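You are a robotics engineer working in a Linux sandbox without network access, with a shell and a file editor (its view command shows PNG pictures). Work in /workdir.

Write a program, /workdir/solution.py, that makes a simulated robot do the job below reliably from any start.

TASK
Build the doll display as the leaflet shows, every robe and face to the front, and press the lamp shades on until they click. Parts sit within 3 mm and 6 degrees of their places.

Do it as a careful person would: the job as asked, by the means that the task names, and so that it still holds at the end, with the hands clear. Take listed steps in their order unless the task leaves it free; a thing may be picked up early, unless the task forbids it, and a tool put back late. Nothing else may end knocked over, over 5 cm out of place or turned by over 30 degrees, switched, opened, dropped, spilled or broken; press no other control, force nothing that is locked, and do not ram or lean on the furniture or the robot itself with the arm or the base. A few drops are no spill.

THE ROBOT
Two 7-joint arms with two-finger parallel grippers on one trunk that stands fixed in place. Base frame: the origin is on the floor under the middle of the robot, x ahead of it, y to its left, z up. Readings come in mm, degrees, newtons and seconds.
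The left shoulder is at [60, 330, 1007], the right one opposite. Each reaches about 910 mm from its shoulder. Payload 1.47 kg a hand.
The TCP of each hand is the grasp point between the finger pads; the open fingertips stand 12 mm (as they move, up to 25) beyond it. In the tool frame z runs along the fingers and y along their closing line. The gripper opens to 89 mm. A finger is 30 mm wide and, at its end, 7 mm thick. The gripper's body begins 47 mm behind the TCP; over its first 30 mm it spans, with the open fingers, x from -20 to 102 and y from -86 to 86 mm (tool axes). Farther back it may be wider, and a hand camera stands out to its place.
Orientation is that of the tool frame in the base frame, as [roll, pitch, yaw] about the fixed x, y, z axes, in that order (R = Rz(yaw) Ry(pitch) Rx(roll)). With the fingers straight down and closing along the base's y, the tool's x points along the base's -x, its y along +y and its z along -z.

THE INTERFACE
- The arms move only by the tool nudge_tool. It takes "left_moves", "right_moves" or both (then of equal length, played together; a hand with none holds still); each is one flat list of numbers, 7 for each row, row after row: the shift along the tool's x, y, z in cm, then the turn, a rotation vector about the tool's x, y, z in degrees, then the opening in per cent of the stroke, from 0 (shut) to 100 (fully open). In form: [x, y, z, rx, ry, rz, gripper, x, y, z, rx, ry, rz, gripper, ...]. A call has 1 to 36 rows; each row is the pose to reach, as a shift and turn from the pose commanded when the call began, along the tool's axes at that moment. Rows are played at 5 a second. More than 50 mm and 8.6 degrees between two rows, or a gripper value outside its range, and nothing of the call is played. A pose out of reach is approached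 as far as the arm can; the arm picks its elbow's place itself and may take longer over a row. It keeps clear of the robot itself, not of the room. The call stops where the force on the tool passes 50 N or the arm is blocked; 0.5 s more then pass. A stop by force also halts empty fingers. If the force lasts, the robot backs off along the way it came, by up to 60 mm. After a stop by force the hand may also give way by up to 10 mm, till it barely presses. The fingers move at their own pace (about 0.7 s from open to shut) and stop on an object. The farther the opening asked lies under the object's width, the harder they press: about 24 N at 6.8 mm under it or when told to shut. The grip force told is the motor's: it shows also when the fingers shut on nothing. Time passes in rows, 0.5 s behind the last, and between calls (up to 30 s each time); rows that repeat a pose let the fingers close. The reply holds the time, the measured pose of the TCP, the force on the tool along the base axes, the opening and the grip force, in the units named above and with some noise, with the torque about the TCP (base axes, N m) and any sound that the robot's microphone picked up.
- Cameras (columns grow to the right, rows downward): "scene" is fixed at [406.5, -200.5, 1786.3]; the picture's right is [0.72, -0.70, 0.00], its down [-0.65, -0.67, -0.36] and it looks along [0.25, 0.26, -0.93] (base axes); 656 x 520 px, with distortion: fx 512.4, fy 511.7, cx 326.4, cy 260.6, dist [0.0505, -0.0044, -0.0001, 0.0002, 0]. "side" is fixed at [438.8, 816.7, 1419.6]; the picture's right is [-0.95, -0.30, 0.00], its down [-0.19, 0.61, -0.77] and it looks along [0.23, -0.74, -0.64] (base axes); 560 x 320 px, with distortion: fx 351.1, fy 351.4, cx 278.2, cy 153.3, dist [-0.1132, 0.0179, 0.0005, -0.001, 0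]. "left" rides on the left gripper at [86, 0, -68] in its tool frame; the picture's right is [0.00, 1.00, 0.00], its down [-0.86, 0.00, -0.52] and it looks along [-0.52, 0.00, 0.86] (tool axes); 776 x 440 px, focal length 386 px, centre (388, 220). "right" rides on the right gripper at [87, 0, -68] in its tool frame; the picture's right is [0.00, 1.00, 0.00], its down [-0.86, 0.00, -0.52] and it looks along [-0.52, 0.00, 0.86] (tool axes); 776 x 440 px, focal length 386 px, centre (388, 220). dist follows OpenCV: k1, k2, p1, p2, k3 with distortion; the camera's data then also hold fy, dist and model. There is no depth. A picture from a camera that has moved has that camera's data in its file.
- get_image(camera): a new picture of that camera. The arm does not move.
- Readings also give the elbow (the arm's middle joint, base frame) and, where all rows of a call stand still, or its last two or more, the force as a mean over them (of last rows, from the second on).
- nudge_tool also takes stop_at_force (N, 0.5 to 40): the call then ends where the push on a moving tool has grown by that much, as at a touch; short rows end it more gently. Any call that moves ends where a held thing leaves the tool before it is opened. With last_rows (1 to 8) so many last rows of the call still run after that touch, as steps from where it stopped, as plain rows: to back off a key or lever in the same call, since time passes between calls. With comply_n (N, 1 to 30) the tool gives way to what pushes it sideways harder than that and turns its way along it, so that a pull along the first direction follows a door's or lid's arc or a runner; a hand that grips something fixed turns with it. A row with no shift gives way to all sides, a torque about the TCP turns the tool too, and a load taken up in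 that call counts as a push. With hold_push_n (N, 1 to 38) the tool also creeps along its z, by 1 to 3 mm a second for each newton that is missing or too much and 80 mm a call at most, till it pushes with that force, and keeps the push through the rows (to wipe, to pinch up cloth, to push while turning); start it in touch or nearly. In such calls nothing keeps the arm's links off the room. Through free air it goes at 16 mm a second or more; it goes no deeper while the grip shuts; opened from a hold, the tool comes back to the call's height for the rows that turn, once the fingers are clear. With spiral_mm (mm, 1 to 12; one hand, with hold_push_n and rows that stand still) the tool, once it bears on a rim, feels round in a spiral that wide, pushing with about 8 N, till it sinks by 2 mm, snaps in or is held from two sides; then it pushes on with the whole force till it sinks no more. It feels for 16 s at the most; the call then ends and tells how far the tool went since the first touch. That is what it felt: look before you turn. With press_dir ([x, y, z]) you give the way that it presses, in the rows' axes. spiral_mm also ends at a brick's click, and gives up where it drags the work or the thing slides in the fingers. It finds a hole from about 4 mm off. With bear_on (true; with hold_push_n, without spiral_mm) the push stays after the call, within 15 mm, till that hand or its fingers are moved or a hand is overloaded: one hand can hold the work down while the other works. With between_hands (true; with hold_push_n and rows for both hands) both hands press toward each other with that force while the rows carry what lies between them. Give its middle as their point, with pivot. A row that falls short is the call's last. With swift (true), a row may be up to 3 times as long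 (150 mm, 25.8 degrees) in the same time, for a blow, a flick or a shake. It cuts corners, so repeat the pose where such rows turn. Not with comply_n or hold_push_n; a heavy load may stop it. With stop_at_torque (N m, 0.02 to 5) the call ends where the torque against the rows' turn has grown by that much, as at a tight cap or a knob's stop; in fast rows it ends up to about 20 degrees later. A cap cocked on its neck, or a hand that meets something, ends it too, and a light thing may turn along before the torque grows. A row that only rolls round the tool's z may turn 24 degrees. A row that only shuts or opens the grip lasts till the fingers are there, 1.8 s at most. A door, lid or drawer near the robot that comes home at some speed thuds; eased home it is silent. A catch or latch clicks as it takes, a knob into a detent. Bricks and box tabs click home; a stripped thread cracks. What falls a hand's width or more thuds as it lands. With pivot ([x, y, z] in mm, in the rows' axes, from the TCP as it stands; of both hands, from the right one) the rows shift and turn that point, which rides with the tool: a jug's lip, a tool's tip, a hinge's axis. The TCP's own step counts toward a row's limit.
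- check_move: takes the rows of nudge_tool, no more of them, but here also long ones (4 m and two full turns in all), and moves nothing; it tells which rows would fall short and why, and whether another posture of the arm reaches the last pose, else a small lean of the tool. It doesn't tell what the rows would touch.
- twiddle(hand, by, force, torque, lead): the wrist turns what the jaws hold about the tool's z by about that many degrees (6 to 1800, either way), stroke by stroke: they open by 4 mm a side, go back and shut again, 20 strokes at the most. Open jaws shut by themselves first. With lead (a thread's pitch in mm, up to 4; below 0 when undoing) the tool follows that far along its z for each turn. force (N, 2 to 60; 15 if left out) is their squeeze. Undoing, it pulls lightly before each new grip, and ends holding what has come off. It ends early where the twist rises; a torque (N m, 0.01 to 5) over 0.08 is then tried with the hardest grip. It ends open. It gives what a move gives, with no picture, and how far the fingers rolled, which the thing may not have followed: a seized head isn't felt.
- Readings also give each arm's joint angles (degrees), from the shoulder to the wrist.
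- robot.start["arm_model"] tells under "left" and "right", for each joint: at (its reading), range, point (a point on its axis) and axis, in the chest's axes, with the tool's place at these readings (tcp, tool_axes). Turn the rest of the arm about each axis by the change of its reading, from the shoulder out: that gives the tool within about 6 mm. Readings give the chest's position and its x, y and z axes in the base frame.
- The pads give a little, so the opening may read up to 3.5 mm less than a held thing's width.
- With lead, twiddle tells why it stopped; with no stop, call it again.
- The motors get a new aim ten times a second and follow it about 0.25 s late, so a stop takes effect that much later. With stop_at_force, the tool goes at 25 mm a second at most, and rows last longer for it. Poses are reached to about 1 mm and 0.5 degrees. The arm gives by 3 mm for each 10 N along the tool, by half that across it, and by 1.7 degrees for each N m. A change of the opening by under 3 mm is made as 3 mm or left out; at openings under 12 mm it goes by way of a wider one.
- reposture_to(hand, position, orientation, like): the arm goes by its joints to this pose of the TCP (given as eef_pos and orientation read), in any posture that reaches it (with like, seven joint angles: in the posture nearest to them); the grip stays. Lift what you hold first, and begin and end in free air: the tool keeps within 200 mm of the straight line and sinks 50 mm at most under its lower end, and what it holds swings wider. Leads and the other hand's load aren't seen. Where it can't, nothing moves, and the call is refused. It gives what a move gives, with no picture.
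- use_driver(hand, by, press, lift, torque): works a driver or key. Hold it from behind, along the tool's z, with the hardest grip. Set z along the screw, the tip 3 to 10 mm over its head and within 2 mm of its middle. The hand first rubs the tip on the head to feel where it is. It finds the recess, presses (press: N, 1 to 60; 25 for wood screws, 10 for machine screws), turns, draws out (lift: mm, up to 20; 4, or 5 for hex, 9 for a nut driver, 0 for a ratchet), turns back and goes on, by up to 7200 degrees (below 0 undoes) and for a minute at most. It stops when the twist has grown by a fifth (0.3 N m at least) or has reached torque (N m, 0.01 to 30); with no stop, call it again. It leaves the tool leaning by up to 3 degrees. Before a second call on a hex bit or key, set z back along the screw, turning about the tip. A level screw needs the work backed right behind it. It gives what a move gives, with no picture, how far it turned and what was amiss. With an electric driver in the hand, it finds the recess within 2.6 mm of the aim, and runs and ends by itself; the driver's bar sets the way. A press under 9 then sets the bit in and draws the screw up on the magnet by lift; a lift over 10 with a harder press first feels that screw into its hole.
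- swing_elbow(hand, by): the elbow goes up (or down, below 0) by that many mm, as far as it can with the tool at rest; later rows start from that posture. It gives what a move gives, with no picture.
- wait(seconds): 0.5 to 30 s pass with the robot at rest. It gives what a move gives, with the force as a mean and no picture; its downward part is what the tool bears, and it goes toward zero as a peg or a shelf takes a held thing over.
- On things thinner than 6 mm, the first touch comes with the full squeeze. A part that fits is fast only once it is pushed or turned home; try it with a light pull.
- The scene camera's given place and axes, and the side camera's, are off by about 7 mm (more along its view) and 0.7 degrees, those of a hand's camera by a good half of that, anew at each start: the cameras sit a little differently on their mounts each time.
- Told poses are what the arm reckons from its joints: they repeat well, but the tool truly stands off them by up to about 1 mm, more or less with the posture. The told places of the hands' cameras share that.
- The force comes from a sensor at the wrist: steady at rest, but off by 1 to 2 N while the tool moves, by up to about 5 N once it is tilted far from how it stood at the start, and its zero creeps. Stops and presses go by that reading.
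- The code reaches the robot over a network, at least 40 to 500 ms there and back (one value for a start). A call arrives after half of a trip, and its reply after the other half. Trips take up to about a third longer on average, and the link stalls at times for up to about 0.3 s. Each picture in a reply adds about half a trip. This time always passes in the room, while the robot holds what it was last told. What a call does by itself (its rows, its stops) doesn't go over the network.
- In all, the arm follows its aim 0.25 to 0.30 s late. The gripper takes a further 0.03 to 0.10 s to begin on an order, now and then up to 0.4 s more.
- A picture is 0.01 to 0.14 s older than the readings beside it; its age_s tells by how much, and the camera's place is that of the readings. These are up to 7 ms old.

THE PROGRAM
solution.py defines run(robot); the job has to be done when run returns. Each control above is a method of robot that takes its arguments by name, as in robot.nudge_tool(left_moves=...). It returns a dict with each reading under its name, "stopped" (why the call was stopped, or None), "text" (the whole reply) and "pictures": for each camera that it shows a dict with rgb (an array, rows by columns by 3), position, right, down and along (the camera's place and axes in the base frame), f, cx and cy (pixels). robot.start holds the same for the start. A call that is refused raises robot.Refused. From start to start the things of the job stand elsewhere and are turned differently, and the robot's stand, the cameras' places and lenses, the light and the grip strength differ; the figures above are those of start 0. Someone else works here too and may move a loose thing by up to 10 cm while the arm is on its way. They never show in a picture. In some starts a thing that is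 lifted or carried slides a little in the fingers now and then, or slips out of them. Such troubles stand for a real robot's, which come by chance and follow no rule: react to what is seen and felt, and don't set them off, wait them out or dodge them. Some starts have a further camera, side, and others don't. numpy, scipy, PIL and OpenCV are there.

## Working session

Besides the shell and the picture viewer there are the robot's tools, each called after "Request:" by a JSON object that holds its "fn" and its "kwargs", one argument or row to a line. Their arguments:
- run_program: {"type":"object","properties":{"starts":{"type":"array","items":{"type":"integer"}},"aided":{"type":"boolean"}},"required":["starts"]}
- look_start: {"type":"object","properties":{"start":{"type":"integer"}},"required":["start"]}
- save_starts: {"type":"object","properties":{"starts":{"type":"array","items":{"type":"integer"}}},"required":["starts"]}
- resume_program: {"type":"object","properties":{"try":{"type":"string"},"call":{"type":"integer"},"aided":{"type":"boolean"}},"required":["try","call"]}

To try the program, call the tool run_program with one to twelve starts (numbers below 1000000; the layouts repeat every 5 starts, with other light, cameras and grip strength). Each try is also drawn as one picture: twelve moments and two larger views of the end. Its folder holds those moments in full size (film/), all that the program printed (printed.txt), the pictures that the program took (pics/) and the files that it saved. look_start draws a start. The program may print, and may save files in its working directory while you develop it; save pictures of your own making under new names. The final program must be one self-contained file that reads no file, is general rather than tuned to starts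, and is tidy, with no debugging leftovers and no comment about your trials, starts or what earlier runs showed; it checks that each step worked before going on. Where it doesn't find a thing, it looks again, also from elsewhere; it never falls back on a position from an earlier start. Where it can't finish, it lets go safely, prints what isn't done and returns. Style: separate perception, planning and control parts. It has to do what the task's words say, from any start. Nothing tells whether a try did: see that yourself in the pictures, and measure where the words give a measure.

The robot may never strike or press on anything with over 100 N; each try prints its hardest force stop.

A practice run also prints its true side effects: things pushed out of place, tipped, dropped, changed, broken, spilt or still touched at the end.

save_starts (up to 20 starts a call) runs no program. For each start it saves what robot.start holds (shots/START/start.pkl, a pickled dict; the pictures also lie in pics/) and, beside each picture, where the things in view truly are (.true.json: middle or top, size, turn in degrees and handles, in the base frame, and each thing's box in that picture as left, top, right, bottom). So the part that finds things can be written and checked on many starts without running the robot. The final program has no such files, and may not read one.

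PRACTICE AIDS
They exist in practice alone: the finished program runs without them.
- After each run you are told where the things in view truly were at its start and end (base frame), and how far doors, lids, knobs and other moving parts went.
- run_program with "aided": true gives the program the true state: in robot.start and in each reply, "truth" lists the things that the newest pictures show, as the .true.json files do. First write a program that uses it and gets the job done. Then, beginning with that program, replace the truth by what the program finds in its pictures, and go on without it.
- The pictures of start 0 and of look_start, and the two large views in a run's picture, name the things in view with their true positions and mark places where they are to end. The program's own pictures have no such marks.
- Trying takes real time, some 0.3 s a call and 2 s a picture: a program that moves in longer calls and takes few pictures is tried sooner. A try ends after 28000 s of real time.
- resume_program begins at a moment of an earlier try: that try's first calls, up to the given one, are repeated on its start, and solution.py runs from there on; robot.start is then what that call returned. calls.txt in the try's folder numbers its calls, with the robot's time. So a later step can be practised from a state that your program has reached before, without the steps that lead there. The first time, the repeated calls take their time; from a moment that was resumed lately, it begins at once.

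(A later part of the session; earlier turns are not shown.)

```bash
cd /workdir; cat dev/mk.sh; cat dev/ed.py; diff -r src_pre src | head -300
```

```text
#!/bin/bash
# mk.sh [extra python lines] -> dev build ; mk.sh final -> clean build
cd /workdir; python3 - "$@" <<'P'
import sys,glob
s='\n\n\n'.join(open(f).read().strip('\n') for f in sorted(glob.glob('src/[0-9]*.py')))+'\n'
if sys.argv[1:]!=['final']: s+=open('dev/dbg.py').read()+'\n'.join(sys.argv[1:])+'\n'
compile(s,'solution.py','exec'); open('solution.py','w').write(s); print(len(s.split('\n')),'lines')
P
def sub(f,a,b):
    import glob
    f=glob.glob(f'/workdir/src/{f}*')[0] if isinstance(f,int) else f
    s=open(f).read(); assert s.count(a)==1,(f,a,s.count(a)); open(f,'w').write(s.replace(a,b))
def span(f,a,b,new):
    import glob
    f=glob.glob(f'/workdir/src/{f}*')[0] if isinstance(f,int) else f
    s=open(f).read(); assert s.count(a)==1,(f,a,s.count(a)); i=s.index(a); j=s.index(b,i) if b else len(s); open(f,'w').write(s[:i]+new+s[j:])
diff -r src_pre/1_solids.py src/1_solids.py
37c37,38
<         area = np.cumsum(np.linalg.norm(np.cross(corners[:, 1] - corners[:, 0], corners[:, 2] - corners[:, 0]), axis=1)) / 2
---
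>         area = np.cumsum(np.linalg.norm(np.cross(corners[:, 1] - corners[:, 0], corners[:, 2] - corners[:, 0]),
>                                         axis=1)) / 2
39c40,41
<         return np.einsum('nk,nkc->nc', random.dirichlet([1, 1, 1], len(faces)), corners[faces]), hull.equations[faces, :3]
---
>         return np.einsum('nk,nkc->nc', random.dirichlet([1, 1, 1], len(faces)),
>                          corners[faces]), hull.equations[faces, :3]
104c106,107
<     return Shape([Solid(pose(solid.points), solid.paint, solid.tone) for shape, pose in bodies for solid in shape.solids],
---
>     return Shape([Solid(pose(solid.points), solid.paint, solid.tone) for shape, pose in bodies
>                   for solid in shape.solids],
132c135,136
<         marks += [Mark(np.linspace(a, b, 7) + z[1] * UP, -outward, tone, -0.2), Mark(np.linspace(a, b, 7) + z[0] * UP, outward, tone, 0.3)]
---
>         marks += [Mark(np.linspace(a, b, 7) + z[1] * UP, -outward, tone, -0.2),
>                   Mark(np.linspace(a, b, 7) + z[0] * UP, outward, tone, 0.3)]
diff -r src_pre/2_kit.py src/2_kit.py
42c42,43
<     marks += [motif(radius, waist, rise, [(0, -18), (hem, -18), (belt, sash), (0, sash)], unit([0, 0.5, 1])), bore(4.15)]
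---
>     marks += [motif(radius, waist, rise, [(0, -18), (hem, -18), (belt, sash), (0, sash)], unit([0, 0.5, 1])),
>               bore(4.15)]
58c59,60
<         longitude, latitude = np.degrees([np.arctan2(points[:, 1], -points[:, 0]), np.arctan2(points[:, 2] - 27, radius)])
---
>         longitude, latitude = np.degrees([np.arctan2(points[:, 1], -points[:, 0]),
>                                           np.arctan2(points[:, 2] - 27, radius)])
66c68,69
<     return head_shape([lathe(arc(4.7, 42, 4.7), 'black', DARK, count=16)], [Mark(ring(4.25, 44.5, count=20), UP, LIGHT)])
---
>     return head_shape([lathe(arc(4.7, 42, 4.7), 'black', DARK, count=16)],
>                       [Mark(ring(4.25, 44.5, count=20), UP, LIGHT)])
70c73,74
<     return head_shape([lathe([(8, 38), (4.06, 47)], 'black', DARK, count=20), box((5.4, 7), (-3.15, 3.15), (41, 62.4), 'black', DARK)],
---
>     return head_shape([lathe([(8, 38), (4.06, 47)], 'black', DARK, count=20),
>                        box((5.4, 7), (-3.15, 3.15), (41, 62.4), 'black', DARK)],
85c89,90
<                   lathe([(3.1, 62.9), (3.1, 69), (2.1, 72.8)], 'gold', None, count=16)], [Mark(ring(2.1, 72.8, count=16), UP, LIGHT)])
---
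>                   lathe([(3.1, 62.9), (3.1, 69), (2.1, 72.8)], 'gold', None, count=16)],
>                  [Mark(ring(2.1, 72.8, count=16), UP, LIGHT)])
89c94,95
<     profile = [(9.6, 0), (14, 4), (15.8, 8), (17.1, 12), (17.4, 16.5), (17.45, 21), (16.3, 25), (13.6, 29.5), (12.6, 33)]
---
>     profile = [(9.6, 0), (14, 4), (15.8, 8), (17.1, 12), (17.4, 16.5), (17.45, 21), (16.3, 25), (13.6, 29.5),
>                (12.6, 33)]
96,97c102,105
<     marks = [Mark([(2.94 * side, y, z) for y, z in panel[::side]], [side, 0, 0], unit([1, 0.6, -0.6]), 0.03) for side in (-1, 1)]
<     return Shape([box((-2.6, 2.6), (-42.5, 42.5), (0, 154.5), 'gold')], marks + [frame((-2.4, 2.4), (-42.1, 42.1), 155, ANY)])
---
>     marks = [Mark([(2.94 * side, y, z) for y, z in panel[::side]], [side, 0, 0], unit([1, 0.6, -0.6]), 0.03)
>              for side in (-1, 1)]
>     return Shape([box((-2.6, 2.6), (-42.5, 42.5), (0, 154.5), 'gold')],
>                  marks + [frame((-2.4, 2.4), (-42.1, 42.1), 155, ANY)])
137c145,146
<         shape, bites = body_shape(paint, 25.9, 47, 46.35, [(35.9, 49.5), (47.6, 31.5), (53, 22.6)], 7.4), ((11.75, 0, -1, 6.7),)
---
>         shape, bites = body_shape(paint, 25.9, 47, 46.35, [(35.9, 49.5), (47.6, 31.5), (53, 22.6)],
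>                                   7.4), ((11.75, 0, -1, 6.7),)
144c153,154
<     return Kind(shape, 1, Jaws(24.5, 35), ((27, 0, -1, 6),), ((27, 0, -1, 6), (27, 0, -1, 4), (27, 0, 0, 4)), (5, 0, 4), entry=15, repose=70)
---
>     return Kind(shape, 1, Jaws(24.5, 35), ((27, 0, -1, 6),), ((27, 0, -1, 6), (27, 0, -1, 4), (27, 0, 0, 4)), (5, 0, 4),
>                 entry=15, repose=70)
148c158,159
<     return Kind(tree_shape(paint, tone), 4, Jaws(37.2, 51), ((46, 0, -1, 12),), ((46, 0, -1, 8), (46, 0, 0, 7)), tilt=40, entry=6, keyed=True)
---
>     return Kind(tree_shape(paint, tone), 4, Jaws(37.2, 51), ((46, 0, -1, 12),), ((46, 0, -1, 8), (46, 0, 0, 7)),
>                 tilt=40, entry=6, keyed=True)
158c169,170
< STEP = Kind(step_shape(), 2, Jaws(56, 67), ((24, 0, -1, 12), (24, 22, -1, 12), (33, 0, -1, 6), (24, 45, -1, 12)), ((24, 0, 0, 8),),
---
> STEP = Kind(step_shape(), 2, Jaws(56, 67), ((24, 0, -1, 12), (24, 22, -1, 12), (33, 0, -1, 6), (24, 45, -1, 12)),
>             ((24, 0, 0, 8),),
210,211c222,225
<     corner = [(half - round_off * (1 - np.cos(a)), end - round_off * (1 - np.sin(a))) for a in np.radians([0, 30, 60, 90])]
<     return Solid([(side * x, face, z) for x, z in corner + [(half, root)] for side in (-1, 1) for face in y], 'black', DARK)
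---
>     corner = [(half - round_off * (1 - np.cos(a)), end - round_off * (1 - np.sin(a)))
>               for a in np.radians([0, 30, 60, 90])]
>     return Solid([(side * x, face, z) for x, z in corner + [(half, root)] for side in (-1, 1) for face in y], 'black',
>                  DARK)
221,222c235,238
<         solids += [slab(14.7, layer(0, 1.8), tip - 40, tip - 0.9, 2.8), slab(15.85, layer(1.8, 6.9), tip - 38, tip, 3.2),
<                    slab(7.7, layer(6.9, 13.9), tip - 40, tip - 8.5, 4), box((-19, 19), layer(2, 24), (tip - 56, tip - 35), 'black', None)]
---
>         solids += [slab(14.7, layer(0, 1.8), tip - 40, tip - 0.9, 2.8),
>                    slab(15.85, layer(1.8, 6.9), tip - 38, tip, 3.2),
>                    slab(7.7, layer(6.9, 13.9), tip - 40, tip - 8.5, 4),
>                    box((-19, 19), layer(2, 24), (tip - 56, tip - 35), 'black', None)]
235,236c251,254
<     ends = [(x, side * (width / 2 + y), fingertip(width)) for x in range(-12, 13, 2) for side in (-1, 1) for y in (1.8, 6.9)]
<     return np.concatenate([ends] + [solid.points for solid in fingers + bulk] + [solid.surface(6)[0] for solid in fingers]
---
>     ends = [(x, side * (width / 2 + y), fingertip(width)) for x in range(-12, 13, 2) for side in (-1, 1)
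>             for y in (1.8, 6.9)]
>     return np.concatenate([ends] + [solid.points for solid in fingers + bulk]
>                           + [solid.surface(6)[0] for solid in fingers]
diff -r src_pre/3_fit.py src/3_fit.py
7c7,8
<             ('wood', 0.28, -0.24, -0.55), ('gold', 0.28, -0.44, -0.3), ('gold', 0.2, -0.45, 0.25), ('yellow', 0.21, -0.64, 0.1),
---
>             ('wood', 0.28, -0.24, -0.55), ('gold', 0.28, -0.44, -0.3), ('gold', 0.2, -0.45, 0.25),
>             ('yellow', 0.21, -0.64, 0.1),
77c78,79
<         nearest = np.argmin([(warm - w) ** 2 + (cool - c) ** 2 + 0.1 * (level - l) ** 2 for _, w, c, l in SWATCHES], axis=0)
---
>         nearest = np.argmin([(warm - w) ** 2 + (cool - c) ** 2 + 0.1 * (level - l) ** 2 for _, w, c, l in SWATCHES],
>                             axis=0)
165c167,168
<         self.allowance = max(1., shape.roughness * view.f / np.linalg.norm(pose(shape.centre) - eye))  # pixels that an edge may be off
---
>         self.allowance = max(1., shape.roughness * view.f
>                              / np.linalg.norm(pose(shape.centre) - eye))  # pixels that an edge may be off
187c190,191
<     merit = np.where((here > before) & (here >= after), here / (here + 12) * np.exp(-(offsets[1:-1] / width) ** 2 / 2), 0)
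---
>     merit = np.where((here > before) & (here >= after), here / (here + 12) * np.exp(-(offsets[1:-1] / width) ** 2 / 2),
>                      0)
350c354,355
<         strength = np.concatenate([[]] + [o.edge_strength(turned, 2)[:, 2:-2].max(1) for o in outlines if len(o.points)])
---
>         strength = np.concatenate([[]]
>                                   + [o.edge_strength(turned, 2)[:, 2:-2].max(1) for o in outlines if len(o.points)])
370c375,376
<         self.maps = [cv2.dilate(heights, cv2.getStructuringElement(cv2.MORPH_ELLIPSE, (2 * m + 1,) * 2)) for m in self.MARGINS]
---
>         self.maps = [cv2.dilate(heights, cv2.getStructuringElement(cv2.MORPH_ELLIPSE, (2 * m + 1,) * 2))
>                      for m in self.MARGINS]
410c416,417
<         votes = nearness(cells, missed) * (np.sum(found == paint, axis=0) / (np.sum(found != UNSEEN, axis=0) + 0.5)) ** 3 + 1e-12
---
>         votes = nearness(cells, missed) * (np.sum(found == paint, axis=0)
>                                            / (np.sum(found != UNSEEN, axis=0) + 0.5)) ** 3 + 1e-12
413c420,421
<         spots = np.einsum('nij,nj->ni', rotation('ZYZ', *angles.T), random.choice(points[paints == paint], count) - shape.centre)
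---
>         spots = np.einsum('nij,nj->ni', rotation('ZYZ', *angles.T),
>                           random.choice(points[paints == paint], count) - shape.centre)
diff -r src_pre/4_scene.py src/4_scene.py
132c132,133
<                 if thing.known and not thing.root.held and thing is not without and (bearing or not thing.rests_on(without))]
---
>                 if thing.known and not thing.root.held and thing is not without
>                 and (bearing or not thing.rests_on(without))]
139c140,141
<         taken = [other.pose.p for other in self.parts if other.known and other.base is thing.holder and other is not thing]
---
>         taken = [other.pose.p
>                  for other in self.parts if other.known and other.base is thing.holder and other is not thing]
163c165,166
<         return sum(len(Outline(thing.shape, thing.pose, view, self.bodies(thing)).points) for view in views) > 30 * max(1, thing.shape.radius / 70)
---
>         return sum(len(Outline(thing.shape, thing.pose, view, self.bodies(thing)).points)
>                    for view in views) > 30 * max(1, thing.shape.radius / 70)
222c225,226
<             yield [(thing.home @ Pose((x, 0, 14), rotation('xyz', 0, -lean, 0)), None) for x, lean in ((0, 11), (7, 16))], 5
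---
>             yield [(thing.home @ Pose((x, 0, 14), rotation('xyz', 0, -lean, 0)), None)
>                    for x, lean in ((0, 11), (7, 16))], 5
diff -r src_pre/5_plan.py src/5_plan.py
45c45,46
<         return np.r_[goal.p - tool.p, 5 * tool.turn_to(goal)], np.r_[np.cross(axes, tool.p - points).T, np.degrees(5) * axes.T]
---
>         return np.r_[goal.p - tool.p,
>                      5 * tool.turn_to(goal)], np.r_[np.cross(axes, tool.p - points).T, np.degrees(5) * axes.T]
94c95,96
<     return [Pose((-near, 0, height), leaning(0, tilt)) @ Pose((corner * (inset - 15), 0, inset + 1 - fingertip(kind.jaws.shut)))
---
>     return [Pose((-near, 0, height), leaning(0, tilt))
>             @ Pose((corner * (inset - 15), 0, inset + 1 - fingertip(kind.jaws.shut)))
104c106,107
<         return np.maximum.accumulate(maximum_filter1d(sides, 2 * half + 1, axis=-2), axis=-1)[..., ::2, lag:lag + sides.shape[-1] - 2]
---
>         return np.maximum.accumulate(maximum_filter1d(sides, 2 * half + 1, axis=-2),
>                                      axis=-1)[..., ::2, lag:lag + sides.shape[-1] - 2]
106c109,110
<     skin = pose(np.concatenate([points for solid in shape.solids for points in (solid.points, solid.surface(shape.radius / 20)[0])]))
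---
>     skin = pose(np.concatenate([points for solid in shape.solids
>                                 for points in (solid.points, solid.surface(shape.radius / 20)[0])]))
113c117,118
<         inner, outer, chord = covered(sides, 6, 0), covered(sides, 8, 2), covered(maximum_filter(sides[0], 5) + sides[1], 6, 0)
---
>         inner, outer, chord = covered(sides, 6,
>                                       0), covered(sides, 8, 2), covered(maximum_filter(sides[0], 5) + sides[1], 6, 0)
147c152,153
<         return (self.start @ self.grip).turned(self.start.turn_to(pose) * UP, self.start(hub)).shifted(pose(hub) - self.start(hub))
---
>         return (self.start @ self.grip).turned(self.start.turn_to(pose) * UP,
>                                                self.start(hub)).shifted(pose(hub) - self.start(hub))
166c172,173
<         merit = -np.abs(tilt - kind.tilt) / 8 - heading ** 2 / 2 - np.maximum(stretch - 590, 0) / 15 - 40 * R[..., 2, 1] ** 2
---
>         merit = -np.abs(tilt
>                         - kind.tilt) / 8 - heading ** 2 / 2 - np.maximum(stretch - 590, 0) / 15 - 40 * R[..., 2, 1] ** 2
185c192,193
<             return chain.stretch(pose.p + terrain.lift(pose(cloud) + back * np.cross(pose.R[:, 1], UP)) * UP, pose.R) - chain.REACH
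---
>             return chain.stretch(pose.p + terrain.lift(pose(cloud) + back * np.cross(pose.R[:, 1], UP)) * UP,
>                                  pose.R) - chain.REACH
219c227,228
<             groups += [[(thing.support, home @ Pose((0.3, 0, 8), rotation('xyz', 0, -lean, 0)), right + lean / 2) for lean in (5, 6, 7)]]
---
>             groups += [[(thing.support, home @ Pose((0.3, 0, 8), rotation('xyz', 0, -lean, 0)), right + lean / 2)
>                         for lean in (5, 6, 7)]]
221c230,231
<             groups += [[(thing.support, home.shifted(height * UP), right + 2 * height) for height in (2, kind.entry / 2)]]
---
>             groups += [[(thing.support, home.shifted(height * UP), right + 2 * height)
>                         for height in (2, kind.entry / 2)]]
225c235,236
<             places += [(thing.holder, Pose.upright(hole.p, hole.yaw if kind.keyed else home.yaw), right if kind.keyed else 0.5 * turns)
---
>             places += [(thing.holder, Pose.upright(hole.p, hole.yaw if kind.keyed else home.yaw), right if kind.keyed
>                         else 0.5 * turns)
237c248,249
<             spots = [spot for heading in range(0, 360, 60) for spot in self.free_spots(thing, rotation('ZY', heading, lean), terrain)[:24:6]]
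---
>             spots = [spot for heading in range(0, 360, 60)
>                      for spot in self.free_spots(thing, rotation('ZY', heading, lean), terrain)[:24:6]]
261c273,274
<             best = [k for k in np.argsort(-merit.max((0, 1)))[:60] if itself.room((pose @ grips[k])(hand_cloud(jaws.open)))][:12]
---
>             best = [k for k in np.argsort(-merit.max((0, 1)))[:60]
>                     if itself.room((pose @ grips[k])(hand_cloud(jaws.open)))][:12]
268c281,282
<         options = (self.match(thing, *hold, places, terrain) for hold in self.holds(thing, terrain) if np.isfinite(hold[2]).any()
---
>         options = (self.match(thing, *hold, places, terrain)
>                    for hold in self.holds(thing, terrain) if np.isfinite(hold[2]).any()
296c310,311
<                 found = Transfer(arm, posture, jaws, thing.pose, grip, base, base.pose.inverse() @ target if base else target, sink)
---
>                 found = Transfer(arm, posture, jaws, thing.pose, grip, base, base.pose.inverse() @ target if base
>                                  else target, sink)
314c329,330
<         clouds = [np.r_[cloud, arm.chain.bulk(q)] for q in np.linspace(arm.joints, arm.joints if arrival is None else arrival, 9)]
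---
>         clouds = [np.r_[cloud, arm.chain.bulk(q)]
>                   for q in np.linspace(arm.joints, arm.joints if arrival is None else arrival, 9)]
325,326c341,344
<             z = np.maximum(np.minimum(np.maximum.accumulate(z), np.maximum.accumulate(z[::-1])[::-1]), np.linspace(z[0], z[-1], len(z)))
<             routes.append((z.mean() + 0.15 * along[-1], [Pose((*pose.p[:2], height), pose.R) for pose, height in zip(poses, z)]))
---
>             z = np.maximum(np.minimum(np.maximum.accumulate(z), np.maximum.accumulate(z[::-1])[::-1]),
>                            np.linspace(z[0], z[-1], len(z)))
>             routes.append((z.mean() + 0.15 * along[-1],
>                            [Pose((*pose.p[:2], height), pose.R) for pose, height in zip(poses, z)]))
340c358,359
<         return [self.aloft(arm, pose.turned(lean * pose.R[:, 1], pose.p), spare) for lean, spare in ((0, 15), (20, 15), (0, 80), (0, 160))]
---
>         return [self.aloft(arm, pose.turned(lean * pose.R[:, 1], pose.p), spare)
>                 for lean, spare in ((0, 15), (20, 15), (0, 80), (0, 160))]
diff -r src_pre/6_control.py src/6_control.py
8c8,9
<     return Pose(picture['position'], Rotation.from_matrix(np.c_[picture['right'], picture['down'], picture['along']]).as_matrix())
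---
>     return Pose(picture['position'],
>                 Rotation.from_matrix(np.c_[picture['right'], picture['down'], picture['along']]).as_matrix())
68c69,70
<             self.note(self.robot.reposture_to(hand=self.hand, position=goal.p.tolist(), orientation=orientation.tolist(),
---
>             self.note(self.robot.reposture_to(hand=self.hand, position=goal.p.tolist(),
>                                               orientation=orientation.tolist(),
89c91,92
<     CLOSE_UPS = [((0, 70, 60), 260, -25, 60), ((0, -10, 60), 260, 0, 62), ((0, -70, 60), 260, 10, 60), ((50, 0, 120), 220, -10, 40)]
---
>     CLOSE_UPS = [((0, 70, 60), 260, -25, 60), ((0, -10, 60), 260, 0, 62), ((0, -70, 60), 260, 10, 60),
>                  ((50, 0, 120), 220, -10, 40)]
112c115,116
<         if arm.pose.p[2] < CRUISE - 10 and not any(self.glide(arm, perch) for perch in self.planner.perches(arm, arm.pose)):
---
>         if arm.pose.p[2] < CRUISE - 10 and not any(self.glide(arm, perch)
>                                                    for perch in self.planner.perches(arm, arm.pose)):
167c171,172
<             poses = [arm.aimed(np.r_[point[:2], TABLE + 25], 250, heading * arm.side, tilt) for heading, tilt in self.SIDES]
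---
>             poses = [arm.aimed(np.r_[point[:2], TABLE + 25], 250, heading * arm.side, tilt)
>                      for heading, tilt in self.SIDES]
188c193,194
<         for thing in [dais] + [part for part in self.scene.parts if part.kind.symmetry == 1 or len(self.scene.stack(part)) == 1]:
---
>         for thing in [dais] + [part for part in self.scene.parts if part.kind.symmetry == 1
>                                or len(self.scene.stack(part)) == 1]:
249c255,256
<         righted = arm.commanded.turned((pose.tilt < 10) * np.degrees(np.cross(pose.R[:, 2], UP)), pose(thing.kind.entry / 2 * UP))
---
>         righted = arm.commanded.turned((pose.tilt < 10) * np.degrees(np.cross(pose.R[:, 2], UP)),
>                                        pose(thing.kind.entry / 2 * UP))
254c261,262
<         if base and (reply['stopped'] or unloaded - arm.force[2] > sum(part.kind.weight for part in self.scene.stack(thing)) + 0.7):
---
>         if base and (reply['stopped']
```

```bash
cd /workdir; cat -n src/0_head.py src/1_solids.py | sed 's/^ *//' | cut -f2- ; echo ------; cat src/2_kit.py
```

```text
"""Builds the doll display of the leaflet with two arms and their hand cameras.

Lengths are in mm and angles in degrees. A thing's frame has its origin under its middle, x to its back,
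y to the left as seen from the front, and z up.
"""
from collections import Counter, defaultdict
from contextlib import suppress
from dataclasses import dataclass
from functools import cached_property, lru_cache
from itertools import product

import cv2
import numpy as np
from scipy.linalg import eigvalsh
from scipy.ndimage import gaussian_filter1d, maximum_filter, maximum_filter1d
from scipy.spatial import ConvexHull
from scipy.spatial.transform import Rotation

# ------------------------------------------------------------------------------------------------ geometry

UP = np.array([0., 0., 1.])


def unit(v):
    v = np.asarray(v, float)
    return v / np.maximum(np.linalg.norm(v, axis=-1, keepdims=True), 1e-9)


def wrap(angle, period=360.):
    return (angle + period / 2) % period - period / 2


def rotation(axes, *angles):
    """Rotation matrices for angles (numbers or arrays) about the named axes, as scipy names them."""
    return Rotation.from_euler(axes, np.stack(np.broadcast_arrays(*angles), axis=-1), degrees=True).as_matrix()


class Pose:
    """A place and a rotation. a @ b chains two poses; a(points) maps points."""

    def __init__(self, p=(0, 0, 0), R=None):
        self.p = np.array(p, float)
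        self.R = np.eye(3) if R is None else np.array(R, float)

    @staticmethod
    def upright(p, yaw=0.):
        return Pose(p, rotation('xyz', 0, 0, yaw))

    def __matmul__(self, other):
        return Pose(self(other.p), self.R @ other.R)

    def __call__(self, points):
        return np.asarray(points, float) @ self.R.T + self.p

    def inverse(self):
        return Pose(-self.R.T @ self.p, self.R.T)

    def shifted(self, by):
        return Pose(self.p + by, self.R)

    def turned(self, rotvec, about):
        """This pose after a turn (a rotation vector in the outer axes) about a point."""
        turn = Rotation.from_rotvec(np.array(rotvec, float), degrees=True).as_matrix()
        return Pose(about + turn @ (self.p - about), turn @ self.R)

    def turn_to(self, other):
        return Rotation.from_matrix(other.R @ self.R.T).as_rotvec(degrees=True)

    def toward(self, other, share):
        return self.turned(share * self.turn_to(other), self.p).shifted(share * (other.p - self.p))

    @property
    def yaw(self):
        return np.degrees(np.arctan2(self.R[1, 0] - self.R[0, 1], self.R[0, 0] + self.R[1, 1]))

    @property
    def tilt(self):
        return np.degrees(np.arccos(np.clip(self.R[2, 2], -1, 1)))


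def ring(radius, z, at=(0, 0), count=40):
    """A closed level circle, counter-clockwise."""
    angle = np.linspace(0, 2 * np.pi, count + 1)
    return np.c_[at[0] + radius * np.cos(angle), at[1] + radius * np.sin(angle), np.full(count + 1, z)]


FACINGS = unit(np.concatenate([ring(np.cos(e), np.sin(e), count=16)[:-1] for e in np.radians([-60, -30, 0, 15, 30, 60])]
                              + [[UP, -UP]]))
ANY, DARK, LIGHT, RED = np.zeros(3), unit([-1, -1, -1]), unit([1, 1, 1]), unit([2, -1, -1])


class Solid:
    """A convex piece. tone: the colour direction in which its outline stands out (None: it isn't traced)."""

    def __init__(self, points, paint=None, tone=ANY):
        self.points, self.paint, self.tone = np.asarray(points, float), paint, tone
        self.centre = (self.points.min(0) + self.points.max(0)) / 2
        self.radius = np.linalg.norm(self.points - self.centre, axis=1).max()
        self.normals = FACINGS
        if len(self.points) <= 40:
            self.normals = np.unique(ConvexHull(self.points).equations[:, :3].round(5), axis=0)
        self.offsets = (self.points @ self.normals.T).max(0)

    def distance(self, points):
        return (points @ self.normals.T - self.offsets).max(-1)

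    def crossing(self, origins, ways, grow=0.):
        """How far along their ways lines enter and leave the piece, grown by so many mm."""
        rate = ways @ self.normals.T
        at = (self.offsets + grow - origins @ self.normals.T) / np.where(np.abs(rate) < 1e-9, 1e-9, rate)
        return np.where(rate <= -1e-9, at, -np.inf).max(-1), np.where(rate > -1e-9, at, np.inf).min(-1)

    def surface(self, spacing):
        """Points spread over the piece's faces, and the normals there."""
        hull, random = ConvexHull(self.points), np.random.default_rng(0)
        corners = self.points[hull.simplices]
        area = np.cumsum(np.linalg.norm(np.cross(corners[:, 1] - corners[:, 0], corners[:, 2] - corners[:, 0]),
                                        axis=1)) / 2
        faces = np.searchsorted(area, np.arange(0, area[-1], spacing ** 2))
        return np.einsum('nk,nkc->nc', random.dirichlet([1, 1, 1], len(faces)),
                         corners[faces]), hull.equations[faces, :3]


class Mark:
    """A painted edge or a rim. Seen from outside, the side that has the tone lies left of its points' way.

    It shows where the sine of the viewing angle is over grazing.
    """

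    def __init__(self, points, normals, tone, grazing=0.25):
        self.points, self.tone, self.grazing = np.asarray(points, float), tone, grazing
        self.normals = np.broadcast_to(unit(normals), self.points.shape)


class Shape:
    """Solids and marks, true to within roughness. white tells which points of the surface are painted over in white."""

    def __init__(self, solids, marks=(), white=None, roughness=0.45):
        self.solids, self.marks, self.white, self.roughness = list(solids), list(marks), white, roughness
        self.points = np.concatenate([piece.points for piece in self.solids + self.marks])
        self.centre = (self.points.min(0) + self.points.max(0)) / 2
        self.radius = np.linalg.norm(self.points - self.centre, axis=1).max()
        self.height = self.points[:, 2].max()

    def distance(self, points):
        return np.min([solid.distance(points) for solid in self.solids], axis=0)

    def hides(self, pose, eye, points, grow=0., own=None):
        """Which points the shape hides from the eye.

        For the shape's own outline, own names each point's piece; it is also lost before another of its paint.
        """
        back = pose.inverse()
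        eye, points = back(eye), back(points)
        rays, length, hidden = unit(points - eye), np.linalg.norm(points - eye, axis=1), np.zeros(len(points), bool)
        to = self.centre - eye
        if not np.any(to @ to - (rays @ to) ** 2 < (self.radius + 2) ** 2):
            return hidden
        own = np.full(len(points), -1) if own is None else own
        paints = np.array([solid.paint for solid in self.solids] + [''] * (len(self.marks) + 1))[own]
        for index, solid in enumerate(self.solids):
            to = solid.centre - eye
            near = (to @ to - (rays @ to) ** 2 < (solid.radius + 2) ** 2) & (own != index)
            if near.any():
                alike = paints[near] == solid.paint
                enter, leave = solid.crossing(eye, rays[near], np.where(alike, 0.1, grow)[:, None])
                hidden[near] |= (enter < leave) & (leave > 0) & (alike | (enter < length[near] - 0.5))
        return hidden

    @cached_property
    def spots(self):
        """Some 200 points of the painted outer surface: places, normals and paints."""
        solids = [solid for solid in self.solids if solid.paint]
        spacing = np.sqrt(sum(ConvexHull(solid.points).area for solid in solids) / 240)
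        samples = [solid.surface(spacing) for solid in solids]
        points, normals = (np.concatenate(part) for part in zip(*samples))
        paints = np.repeat([PAINTS.index(solid.paint) for solid in solids], [len(places) for places, _ in samples])
        if self.white:
            paints[self.white(points)] = PAINTS.index('white')
        outer = self.distance(points + 0.2 * normals) > -0.6
        return points[outer], normals[outer], paints[outer]


def assembly(bodies):
    """One shape from several, each at its pose."""
    return Shape([Solid(pose(solid.points), solid.paint, solid.tone) for shape, pose in bodies
                  for solid in shape.solids],
                 [Mark(pose(mark.points), mark.normals @ pose.R.T, mark.tone, mark.grazing)
                  for shape, pose in bodies for mark in shape.marks])


def lathe(profile, paint=None, tone=ANY, at=(0, 0), count=40):
    return Solid(np.concatenate([ring(r, z, at, count)[:-1] for r, z in profile]), paint, tone)


def arc(radius, z, rise, start=-87, end=87):
    """The profile of an upright ellipsoid between two latitudes."""
    return [(radius * np.cos(e), z + rise * np.sin(e)) for e in np.radians(np.linspace(start, end, (end - start) // 8))]


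def box(x, y, z, paint=None, tone=ANY):
    return Solid(list(product(x, y, z)), paint, tone)


def frame(x, y, z, tone):
    """A level rectangle whose inside has the tone."""
    return Mark([(x[i], y[j], z) for i, j in ((0, 0), (1, 0), (1, 1), (0, 1), (0, 0))], UP, tone)


def lacquered(x, y, z, tone):
    """The outline of a glossy box. A side that is seen at a grazing angle mirrors the table, so its upper edge shows."""
    corners, marks = frame(x, y, 0, tone).points, []
    for a, b in zip(corners, corners[1:]):
        outward = np.cross(b - a, UP)
        marks += [Mark(np.linspace(a, b, 7) + z[1] * UP, -outward, tone, -0.2),
                  Mark(np.linspace(a, b, 7) + z[0] * UP, outward, tone, 0.3)]
    return marks


def motif(radius, z, rise, half, tone):
    """A mark on an ellipsoid's front, from the (longitude, latitude) of its right half, taken upward."""
    whole = np.radians([(-a, e) for a, e in half[::-1]] + half)
    a, e = (np.interp(np.arange(0, len(whole) - 0.9, 0.2), np.arange(len(whole)), v) for v in whole.T)
    ways = np.c_[-np.cos(e) * np.cos(a), -np.cos(e) * np.sin(a), np.sin(e)]
    return Mark(ways * [radius, radius, rise] + [0, 0, z], ways / [radius, radius, rise], tone)


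------
# ------------------------------------------------------------------------------------------------ the kit

TABLE = 740.
OPEN = 88.8     # the fingers' widest opening
SPINS = 40      # steps in which a turn about a thing's axis is planned
UPRIGHT = 1.3   # the greatest lean that counts as none


def peg(radius, z, at, tone=unit([0, 1, 0.3])):
    return lathe([(radius, z), (radius, z + 8), (radius - 0.9, z + 11)], 'wood', tone, at, 16)


def dais_shape():
    size = (-80, 80), (-150, 150), (1, 19.6)
    solids = [box(*size, 'black', None), box((-76, -12), (-95, 95), (19, 20.1), 'red', None)]
    solids += [peg(3.85, 19.7, (-46, y)) for y in (-60, 0, 60)] + [peg(4.9, 20, (26, y), LIGHT) for y in (-75, 75)]
    marks = lacquered(*size, DARK) + [frame((-76, -12), (-95, 95), 20.1, RED)]
    marks += [frame((64.9, 71.1), (y - 43.2, y + 43.2), 19.6, DARK) for y in (-90, 0, 90)]
    marks += [frame((-59.45, -32.55), (y - 13.45, y + 13.45), 19.6, ANY) for y in (-122, 122)]
    return Shape(solids, marks)


def step_shape():
    size = (-27.8, 27.8), (-134.8, 134.8), (0.5, 39.8)
    return Shape([box(*size, 'red', None)] + [peg(3.7, 39.8, (0, y)) for y in (-42, 42)],
                 lacquered(*size, RED) + [Mark(ring(4.5, 39.8, (0, y), 16), UP, DARK) for y in (-110, 110)])


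def bore(radius):
    """The mouth of the hole in a thing's underside."""
    return Mark(ring(radius, 0, count=20)[::-1], -UP, DARK)


def body_shape(paint, radius, height, top, collar, sash):
    """A dome with holes. collar gives the latitude and the spread of the robe's V-shaped edges, sash where its apron ends."""
    waist, rise = height / 4, 0.75 * height
    profile = [(0.92 * radius, 0), (0.97 * radius, 0.04 * height), (0.992 * radius, 0.12 * height)]
    profile += arc(radius, waist, 1.025 * rise, 0, int(np.degrees(np.arccos(4.2 / radius))))
    marks = [motif(radius, waist, rise, [(0, low), (wide, 70), (wide - 4.5, 77)], side * unit([0, 1, 1]))
             for (low, wide), side in zip(collar, (1, -1, 1))]
    hem, belt = np.degrees([10.6 / radius, 8.55 / radius])
    marks += [motif(radius, waist, rise, [(0, -18), (hem, -18), (belt, sash), (0, sash)], unit([0, 0.5, 1])),
              bore(4.15)]

    def white(points):
        longitude = np.degrees(np.abs(np.arctan2(points[:, 1], -points[:, 0])))
        latitude = np.degrees(np.arcsin(np.clip((points[:, 2] - waist) / rise, -1, 1)))
        low, wide = collar[0]
        return (longitude < wide * np.minimum(1, (latitude - low) / (70 - low))) | ((longitude < belt) & (latitude > -18) & (latitude < sash))

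    return Shape([lathe(profile, paint)], marks + [Mark(ring(4.15, top, count=20), UP, DARK)], white)


def head_shape(headgear, marks):
    hairline = [(0, -70), (45, -58), (70, -32), (75.6, -10), (72.1, 6), (62, 24), (40, 40.8), (20, 47), (0, 49.5)]

    def white(points):
        radius = np.hypot(points[:, 0], points[:, 1])
        longitude, latitude = np.degrees([np.arctan2(points[:, 1], -points[:, 0]),
                                          np.arctan2(points[:, 2] - 27, radius)])
        return (np.hypot(longitude / 74, (latitude + 11) / 59.5) < 1) & (radius > 4.5)

    return Shape([lathe(arc(12.6, 27, 12.6), 'black'), lathe([(2.6, 0), (4, 3), (4, 16)], 'wood', count=16), *headgear],
                 [motif(12.6, 27, 12.6, hairline, LIGHT), *marks], white)


def bare_head_shape():
    return head_shape([lathe(arc(4.7, 42, 4.7), 'black', DARK, count=16)],
                      [Mark(ring(4.25, 44.5, count=20), UP, LIGHT)])


def hatted_head_shape():
    return head_shape([lathe([(8, 38), (4.06, 47)], 'black', DARK, count=20),
                       box((5.4, 7), (-3.15, 3.15), (41, 62.4), 'black', DARK)],
                      [Mark(ring(4.06, 47, count=24), UP, LIGHT), frame((5.4, 7), (-3.15, 3.15), 62.4, LIGHT)])


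def crowned_head_shape():
    star = ring(1, 49.9, count=24)
    star[:, :2] *= np.resize([11.75, 10.25, 8.8, 10.25], 25)[:, None]
    return head_shape([lathe([(5, 39), (11.4, 49.9)], 'gold', None, count=6)], [Mark(star, UP, unit([1, 0.8, 0]))])


def stem_shape():
    return Shape([lathe([(2.8, 0), (4.2, 3), (4.2, 13)], 'wood', count=16),
                  lathe([(11.85, 13), (11.85, 15.9), (5.5, 19)], 'black', DARK),
                  lathe([(5.5, 19), (5.5, 55)], 'black', count=24),
                  lathe([(5.5, 55), (9.87, 61.4), (9.87, 62.9)], 'black'),
                  lathe([(3.1, 62.9), (3.1, 69), (2.1, 72.8)], 'gold', None, count=16)],
                 [Mark(ring(2.1, 72.8, count=16), UP, LIGHT)])


def shade_shape():
    profile = [(9.6, 0), (14, 4), (15.8, 8), (17.1, 12), (17.4, 16.5), (17.45, 21), (16.3, 25), (13.6, 29.5),
               (12.6, 33)]
    stripe = [Mark(ring(17.42, z), ring(1, 0), side * unit([0.3, 1, 0.8]), 0.35) for z, side in ((16.4, -1), (19.6, 1))]
    return Shape([lathe(profile, 'white'), lathe([(11.45, 33), (11.45, 35.2)], 'black')], stripe + [bore(3.3)])


def leaf_shape():
    panel = [(-39.2, 3.2), (39.2, 3.2), (39.2, 150.6), (-39.2, 150.6), (-39.2, 3.2)]
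    marks = [Mark([(2.94 * side, y, z) for y, z in panel[::side]], [side, 0, 0], unit([1, 0.6, -0.6]), 0.03)
             for side in (-1, 1)]
    return Shape([box((-2.6, 2.6), (-42.5, 42.5), (0, 154.5), 'gold')],
                 marks + [frame((-2.4, 2.4), (-42.1, 42.1), 155, ANY)])


def tree_shape(paint, tone):
    """A pot and a crown, on which the blossoms or fruits lie in a golden spiral."""
    turns = rotation('ZY', 107 - 137.5 * np.arange(20), np.degrees(np.arccos(0.91 - 0.0435 * np.arange(20))))
    marks = [Mark(turn[:, 2] * [19.9, 19.9, 22.1] + 46 * UP + ring(2.2, 0, count=10) @ turn.T, turn[:, 2], unit(tone))
             for turn in turns]
    return Shape([box((-13, 13), (-13, 13), (0, 21.3), 'wood'), lathe([(2.5, 21.3), (2.5, 34)], 'black', count=12),
                  lathe([(2.5, 31), (16.7, 38.2)] + arc(18.45, 46.2, 22.45, 0), paint)], marks, roughness=0.8)


@dataclass(frozen=True)
class Jaws:
    """The fingers' opening when they are shut on a thing, and when they come to it or leave it."""
    shut: float
    open: float


@dataclass(frozen=True, eq=False)
class Kind:
    """What is known of a sort of thing."""
    shape: Shape
    symmetry: int = 1          # so many turns about its axis serve alike
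    jaws: Jaws = None          # for its usual grips
    bites: tuple = ()          # best first: height, offset toward the hand, pad's corner (1: the camera's), distance from its edges
    flanks: tuple = ()         # the same for when it has fallen over
    sides: tuple = (1, 0, 0)   # every nth of the hand's spins suits its sides, from which on, and what any other costs
    tilt: float = 45           # the hand's lean that shows it best
    blind: float = None        # the lean that shows it edge on
    entry: float = 0           # how far it slides into or onto its seat
    weight: float = 0.4        # newtons, at the most
    keyed: bool = False        # whether its seat takes it only when turned right
    play: float = 0            # how far it may tip forward or back where it stands
    repose: float = 88         # its lean when it lies on the table
    holes: tuple = ()          # of a holder: where things stand in it


def body_kind(paint, large):
    if large:
        shape, bites = body_shape(paint, 25.9, 47, 46.35, [(35.9, 49.5), (47.6, 31.5), (53, 22.6)],
                                  7.4), ((11.75, 0, -1, 6.7),)
        return Kind(shape, 1, Jaws(50.5, 61), bites, bites, entry=11)
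    shape, bites = body_shape(paint, 21.9, 40, 39, [(29.8, 57), (43.1, 36.5), (49.8, 26.2)], 4.2), ((10, 0, -1, 5.5),)
    return Kind(shape, 1, Jaws(43, 53), bites, bites, entry=11)


def head_kind(shape):
    return Kind(shape, 1, Jaws(24.5, 35), ((27, 0, -1, 6),), ((27, 0, -1, 6), (27, 0, -1, 4), (27, 0, 0, 4)), (5, 0, 4),
                entry=15, repose=70)


def tree_kind(paint, tone):
    return Kind(tree_shape(paint, tone), 4, Jaws(37.2, 51), ((46, 0, -1, 12),), ((46, 0, -1, 8), (46, 0, 0, 7)),
                tilt=40, entry=6, keyed=True)


def holder_kind(x, y, height, mouth, holes):
    """A wooden block. Its holes come in the order in which it is packed."""
    mouths = [Mark(mouth + (*hole.p[:2], height), UP, DARK) for hole in holes]
    return Kind(Shape([box((-x, x), (-y, y), (0, height), 'wood')], [frame((-x, x), (-y, y), height, unit([1, 0.3, -0.3]))] + mouths), holes=holes)


BARE_HEAD = head_kind(bare_head_shape())
STEP = Kind(step_shape(), 2, Jaws(56, 67), ((24, 0, -1, 12), (24, 22, -1, 12), (33, 0, -1, 6), (24, 45, -1, 12)),
            ((24, 0, 0, 8),),
            (20, 10, np.inf), entry=11, weight=3, keyed=True)
STEM = Kind(stem_shape(), SPINS, Jaws(12, 33), ((40, 0, 1, 5),), ((36, 0, 0, 5), (36, 0, 0, 3.5)), tilt=28, entry=13)
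SHADE = Kind(shade_shape(), SPINS, Jaws(34.4, 44), ((18.5, 0, -1, 10),), ((18.5, 0, -1, 7), (18.5, 0, 0, 6)), entry=9.5)
LEAF = Kind(leaf_shape(), 2, Jaws(85.5, OPEN), ((143, 0, -1, 7), (143, 2, -1, 5), (146, 2, -1, 5)),
            ((143, 0, -1, 1.7), (143, 0, 1, 1.2), (135, 0, 0, 1.2), (105, 0, 1, 1.2), (70, 0, 0, 1.2), (20, 0, 0, 1.2)),
            (20, 0, np.inf), tilt=40, blind=50, entry=14, keyed=True, play=4, repose=90)

# The things that parts stand on or in; they stay where they are.
FIXTURES = {
    'dais': Kind(dais_shape()),
    'rack': holder_kind(52.5, 74.7, 22, frame((-43.8, 43.8), (-3.5, 3.5), 0, DARK).points,
                        [Pose((0, y, 6), rotation('xyz', 0, lean, 90)) for y, lean in ((-44.7, -3), (45, 3), (0, 3))]),
    'head block': holder_kind(45, 75, 24, ring(4.5, 0, count=20),
                              [Pose((x, y, 8.4)) for x, y in ((-26, -28), (-26, 28), (26, 56), (26, 0), (26, -56))]),
    'stem block': holder_kind(25, 55, 22, ring(4.6, 0, count=20), [Pose((0, -28, 9)), Pose((0, 28, 9))]),
}

# The leaflet's steps in their order: the part, its kind, its holder, what it goes on, and where.
LEAFLET = [
    ('step', STEP, None, 'dais', (26, 0, 20)),
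    ('blue body', body_kind('blue', True), None, 'step', (0, 42, 40)),
    ('purple body', body_kind('purple', True), None, 'step', (0, -42, 40)),
    ('hatted head', head_kind(hatted_head_shape()), 'head block', 'blue body', (0, 0, 31)),
    ('crowned head', head_kind(crowned_head_shape()), 'head block', 'purple body', (0, 0, 31)),
    ('right stem', STEM, 'stem block', 'step', (0, -110, 27)),
    ('left stem', STEM, 'stem block', 'step', (0, 110, 27)),
    ('left shade', SHADE, None, 'left stem', (0, 0, 63)),
    ('right shade', SHADE, None, 'right stem', (0, 0, 63)),
    ('right leaf', LEAF, 'rack', 'dais', (68, -90, 6)),
    ('left leaf', LEAF, 'rack', 'dais', (68, 90, 6)),
    ('middle leaf', LEAF, 'rack', 'dais', (68, 0, 6)),
    ('pink body', body_kind('pink', False), None, 'dais', (-46, 60, 20)),
    ('yellow body', body_kind('yellow', False), None, 'dais', (-46, 0, 20)),
    ('green body', body_kind('green', False), None, 'dais', (-46, -60, 20)),
    ('left bare head', BARE_HEAD, 'head block', 'pink body', (0, 0, 24)),
    ('middle bare head', BARE_HEAD, 'head block', 'yellow body', (0, 0, 24)),
    ('right bare head', BARE_HEAD, 'head block', 'green body', (0, 0, 24)),
    ('green tree', tree_kind('green', (1, 0, -0.3)), None, 'dais', (-46, 122, 14)),
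    ('pink tree', tree_kind('pink', (0, 1, 0.7)), None, 'dais', (-46, -122, 14)),
]


# ------------------------------------------------------------------------------------------------ the hand

def fingertip(width):
    """How far beyond the TCP the fingers end at an opening."""
    return np.sqrt(55 ** 2 - (width / 2 - 8.93) ** 2) - 29.76


def slab(half, y, root, end, round_off):
    """A layer of a finger, with rounded corners at its end."""
    corner = [(half - round_off * (1 - np.cos(a)), end - round_off * (1 - np.sin(a)))
              for a in np.radians([0, 30, 60, 90])]
    return Solid([(side * x, face, z) for x, z in corner + [(half, root)] for side in (-1, 1) for face in y], 'black',
                 DARK)


@lru_cache(200)
def fingers_shape(width):
    """Both fingers in the tool frame: pad, plate, bar and knuckle."""
    tip, solids = fingertip(width), []
    for side in (-1, 1):
        def layer(inner, outer):
            return side * (width / 2 + inner), side * (width / 2 + outer)
        solids += [slab(14.7, layer(0, 1.8), tip - 40, tip - 0.9, 2.8),
                   slab(15.85, layer(1.8, 6.9), tip - 38, tip, 3.2),
                   slab(7.7, layer(6.9, 13.9), tip - 40, tip - 8.5, 4),
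                   box((-19, 19), layer(2, 24), (tip - 56, tip - 35), 'black', None)]
    return Shape(solids)


@lru_cache(200)
def hand_cloud(width, whole=True):
    """Points all over the whole hand, or only its fingers, in the tool frame."""
    def tapered(*levels):
        return Solid([(i * x, j * y, z) for x, y, z in levels for i in (-1, 1) for j in (-1, 1)])
    fingers = fingers_shape(width).solids
    bulk = [tapered((20, width / 2 + 25, fingertip(width) - 45), (22, width / 2 + 44, -62), (22, width / 2 + 44, -76)),
            tapered((23, 54, -45), (40, 46, -150)), box((-56, -30), (-18, 18), (-119, -79)),
            box((20, 109), (-17, 17), (-100, -63)), lathe([(44, -150), (44, -280)], count=12)] if whole else []
    ends = [(x, side * (width / 2 + y), fingertip(width)) for x in range(-12, 13, 2) for side in (-1, 1)
            for y in (1.8, 6.9)]
    return np.concatenate([ends] + [solid.points for solid in fingers + bulk]
                          + [solid.surface(6)[0] for solid in fingers]
                          + [solid.surface(14)[0] for solid in bulk]).astype(np.float32)


def leaning(heading, tilt):
    """The hand's rotation with its fingers tilted from straight down toward a heading, the camera on the upper side."""
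    return rotation('ZY', heading, -np.asarray(tilt)) @ np.diag([1., -1, -1])
```

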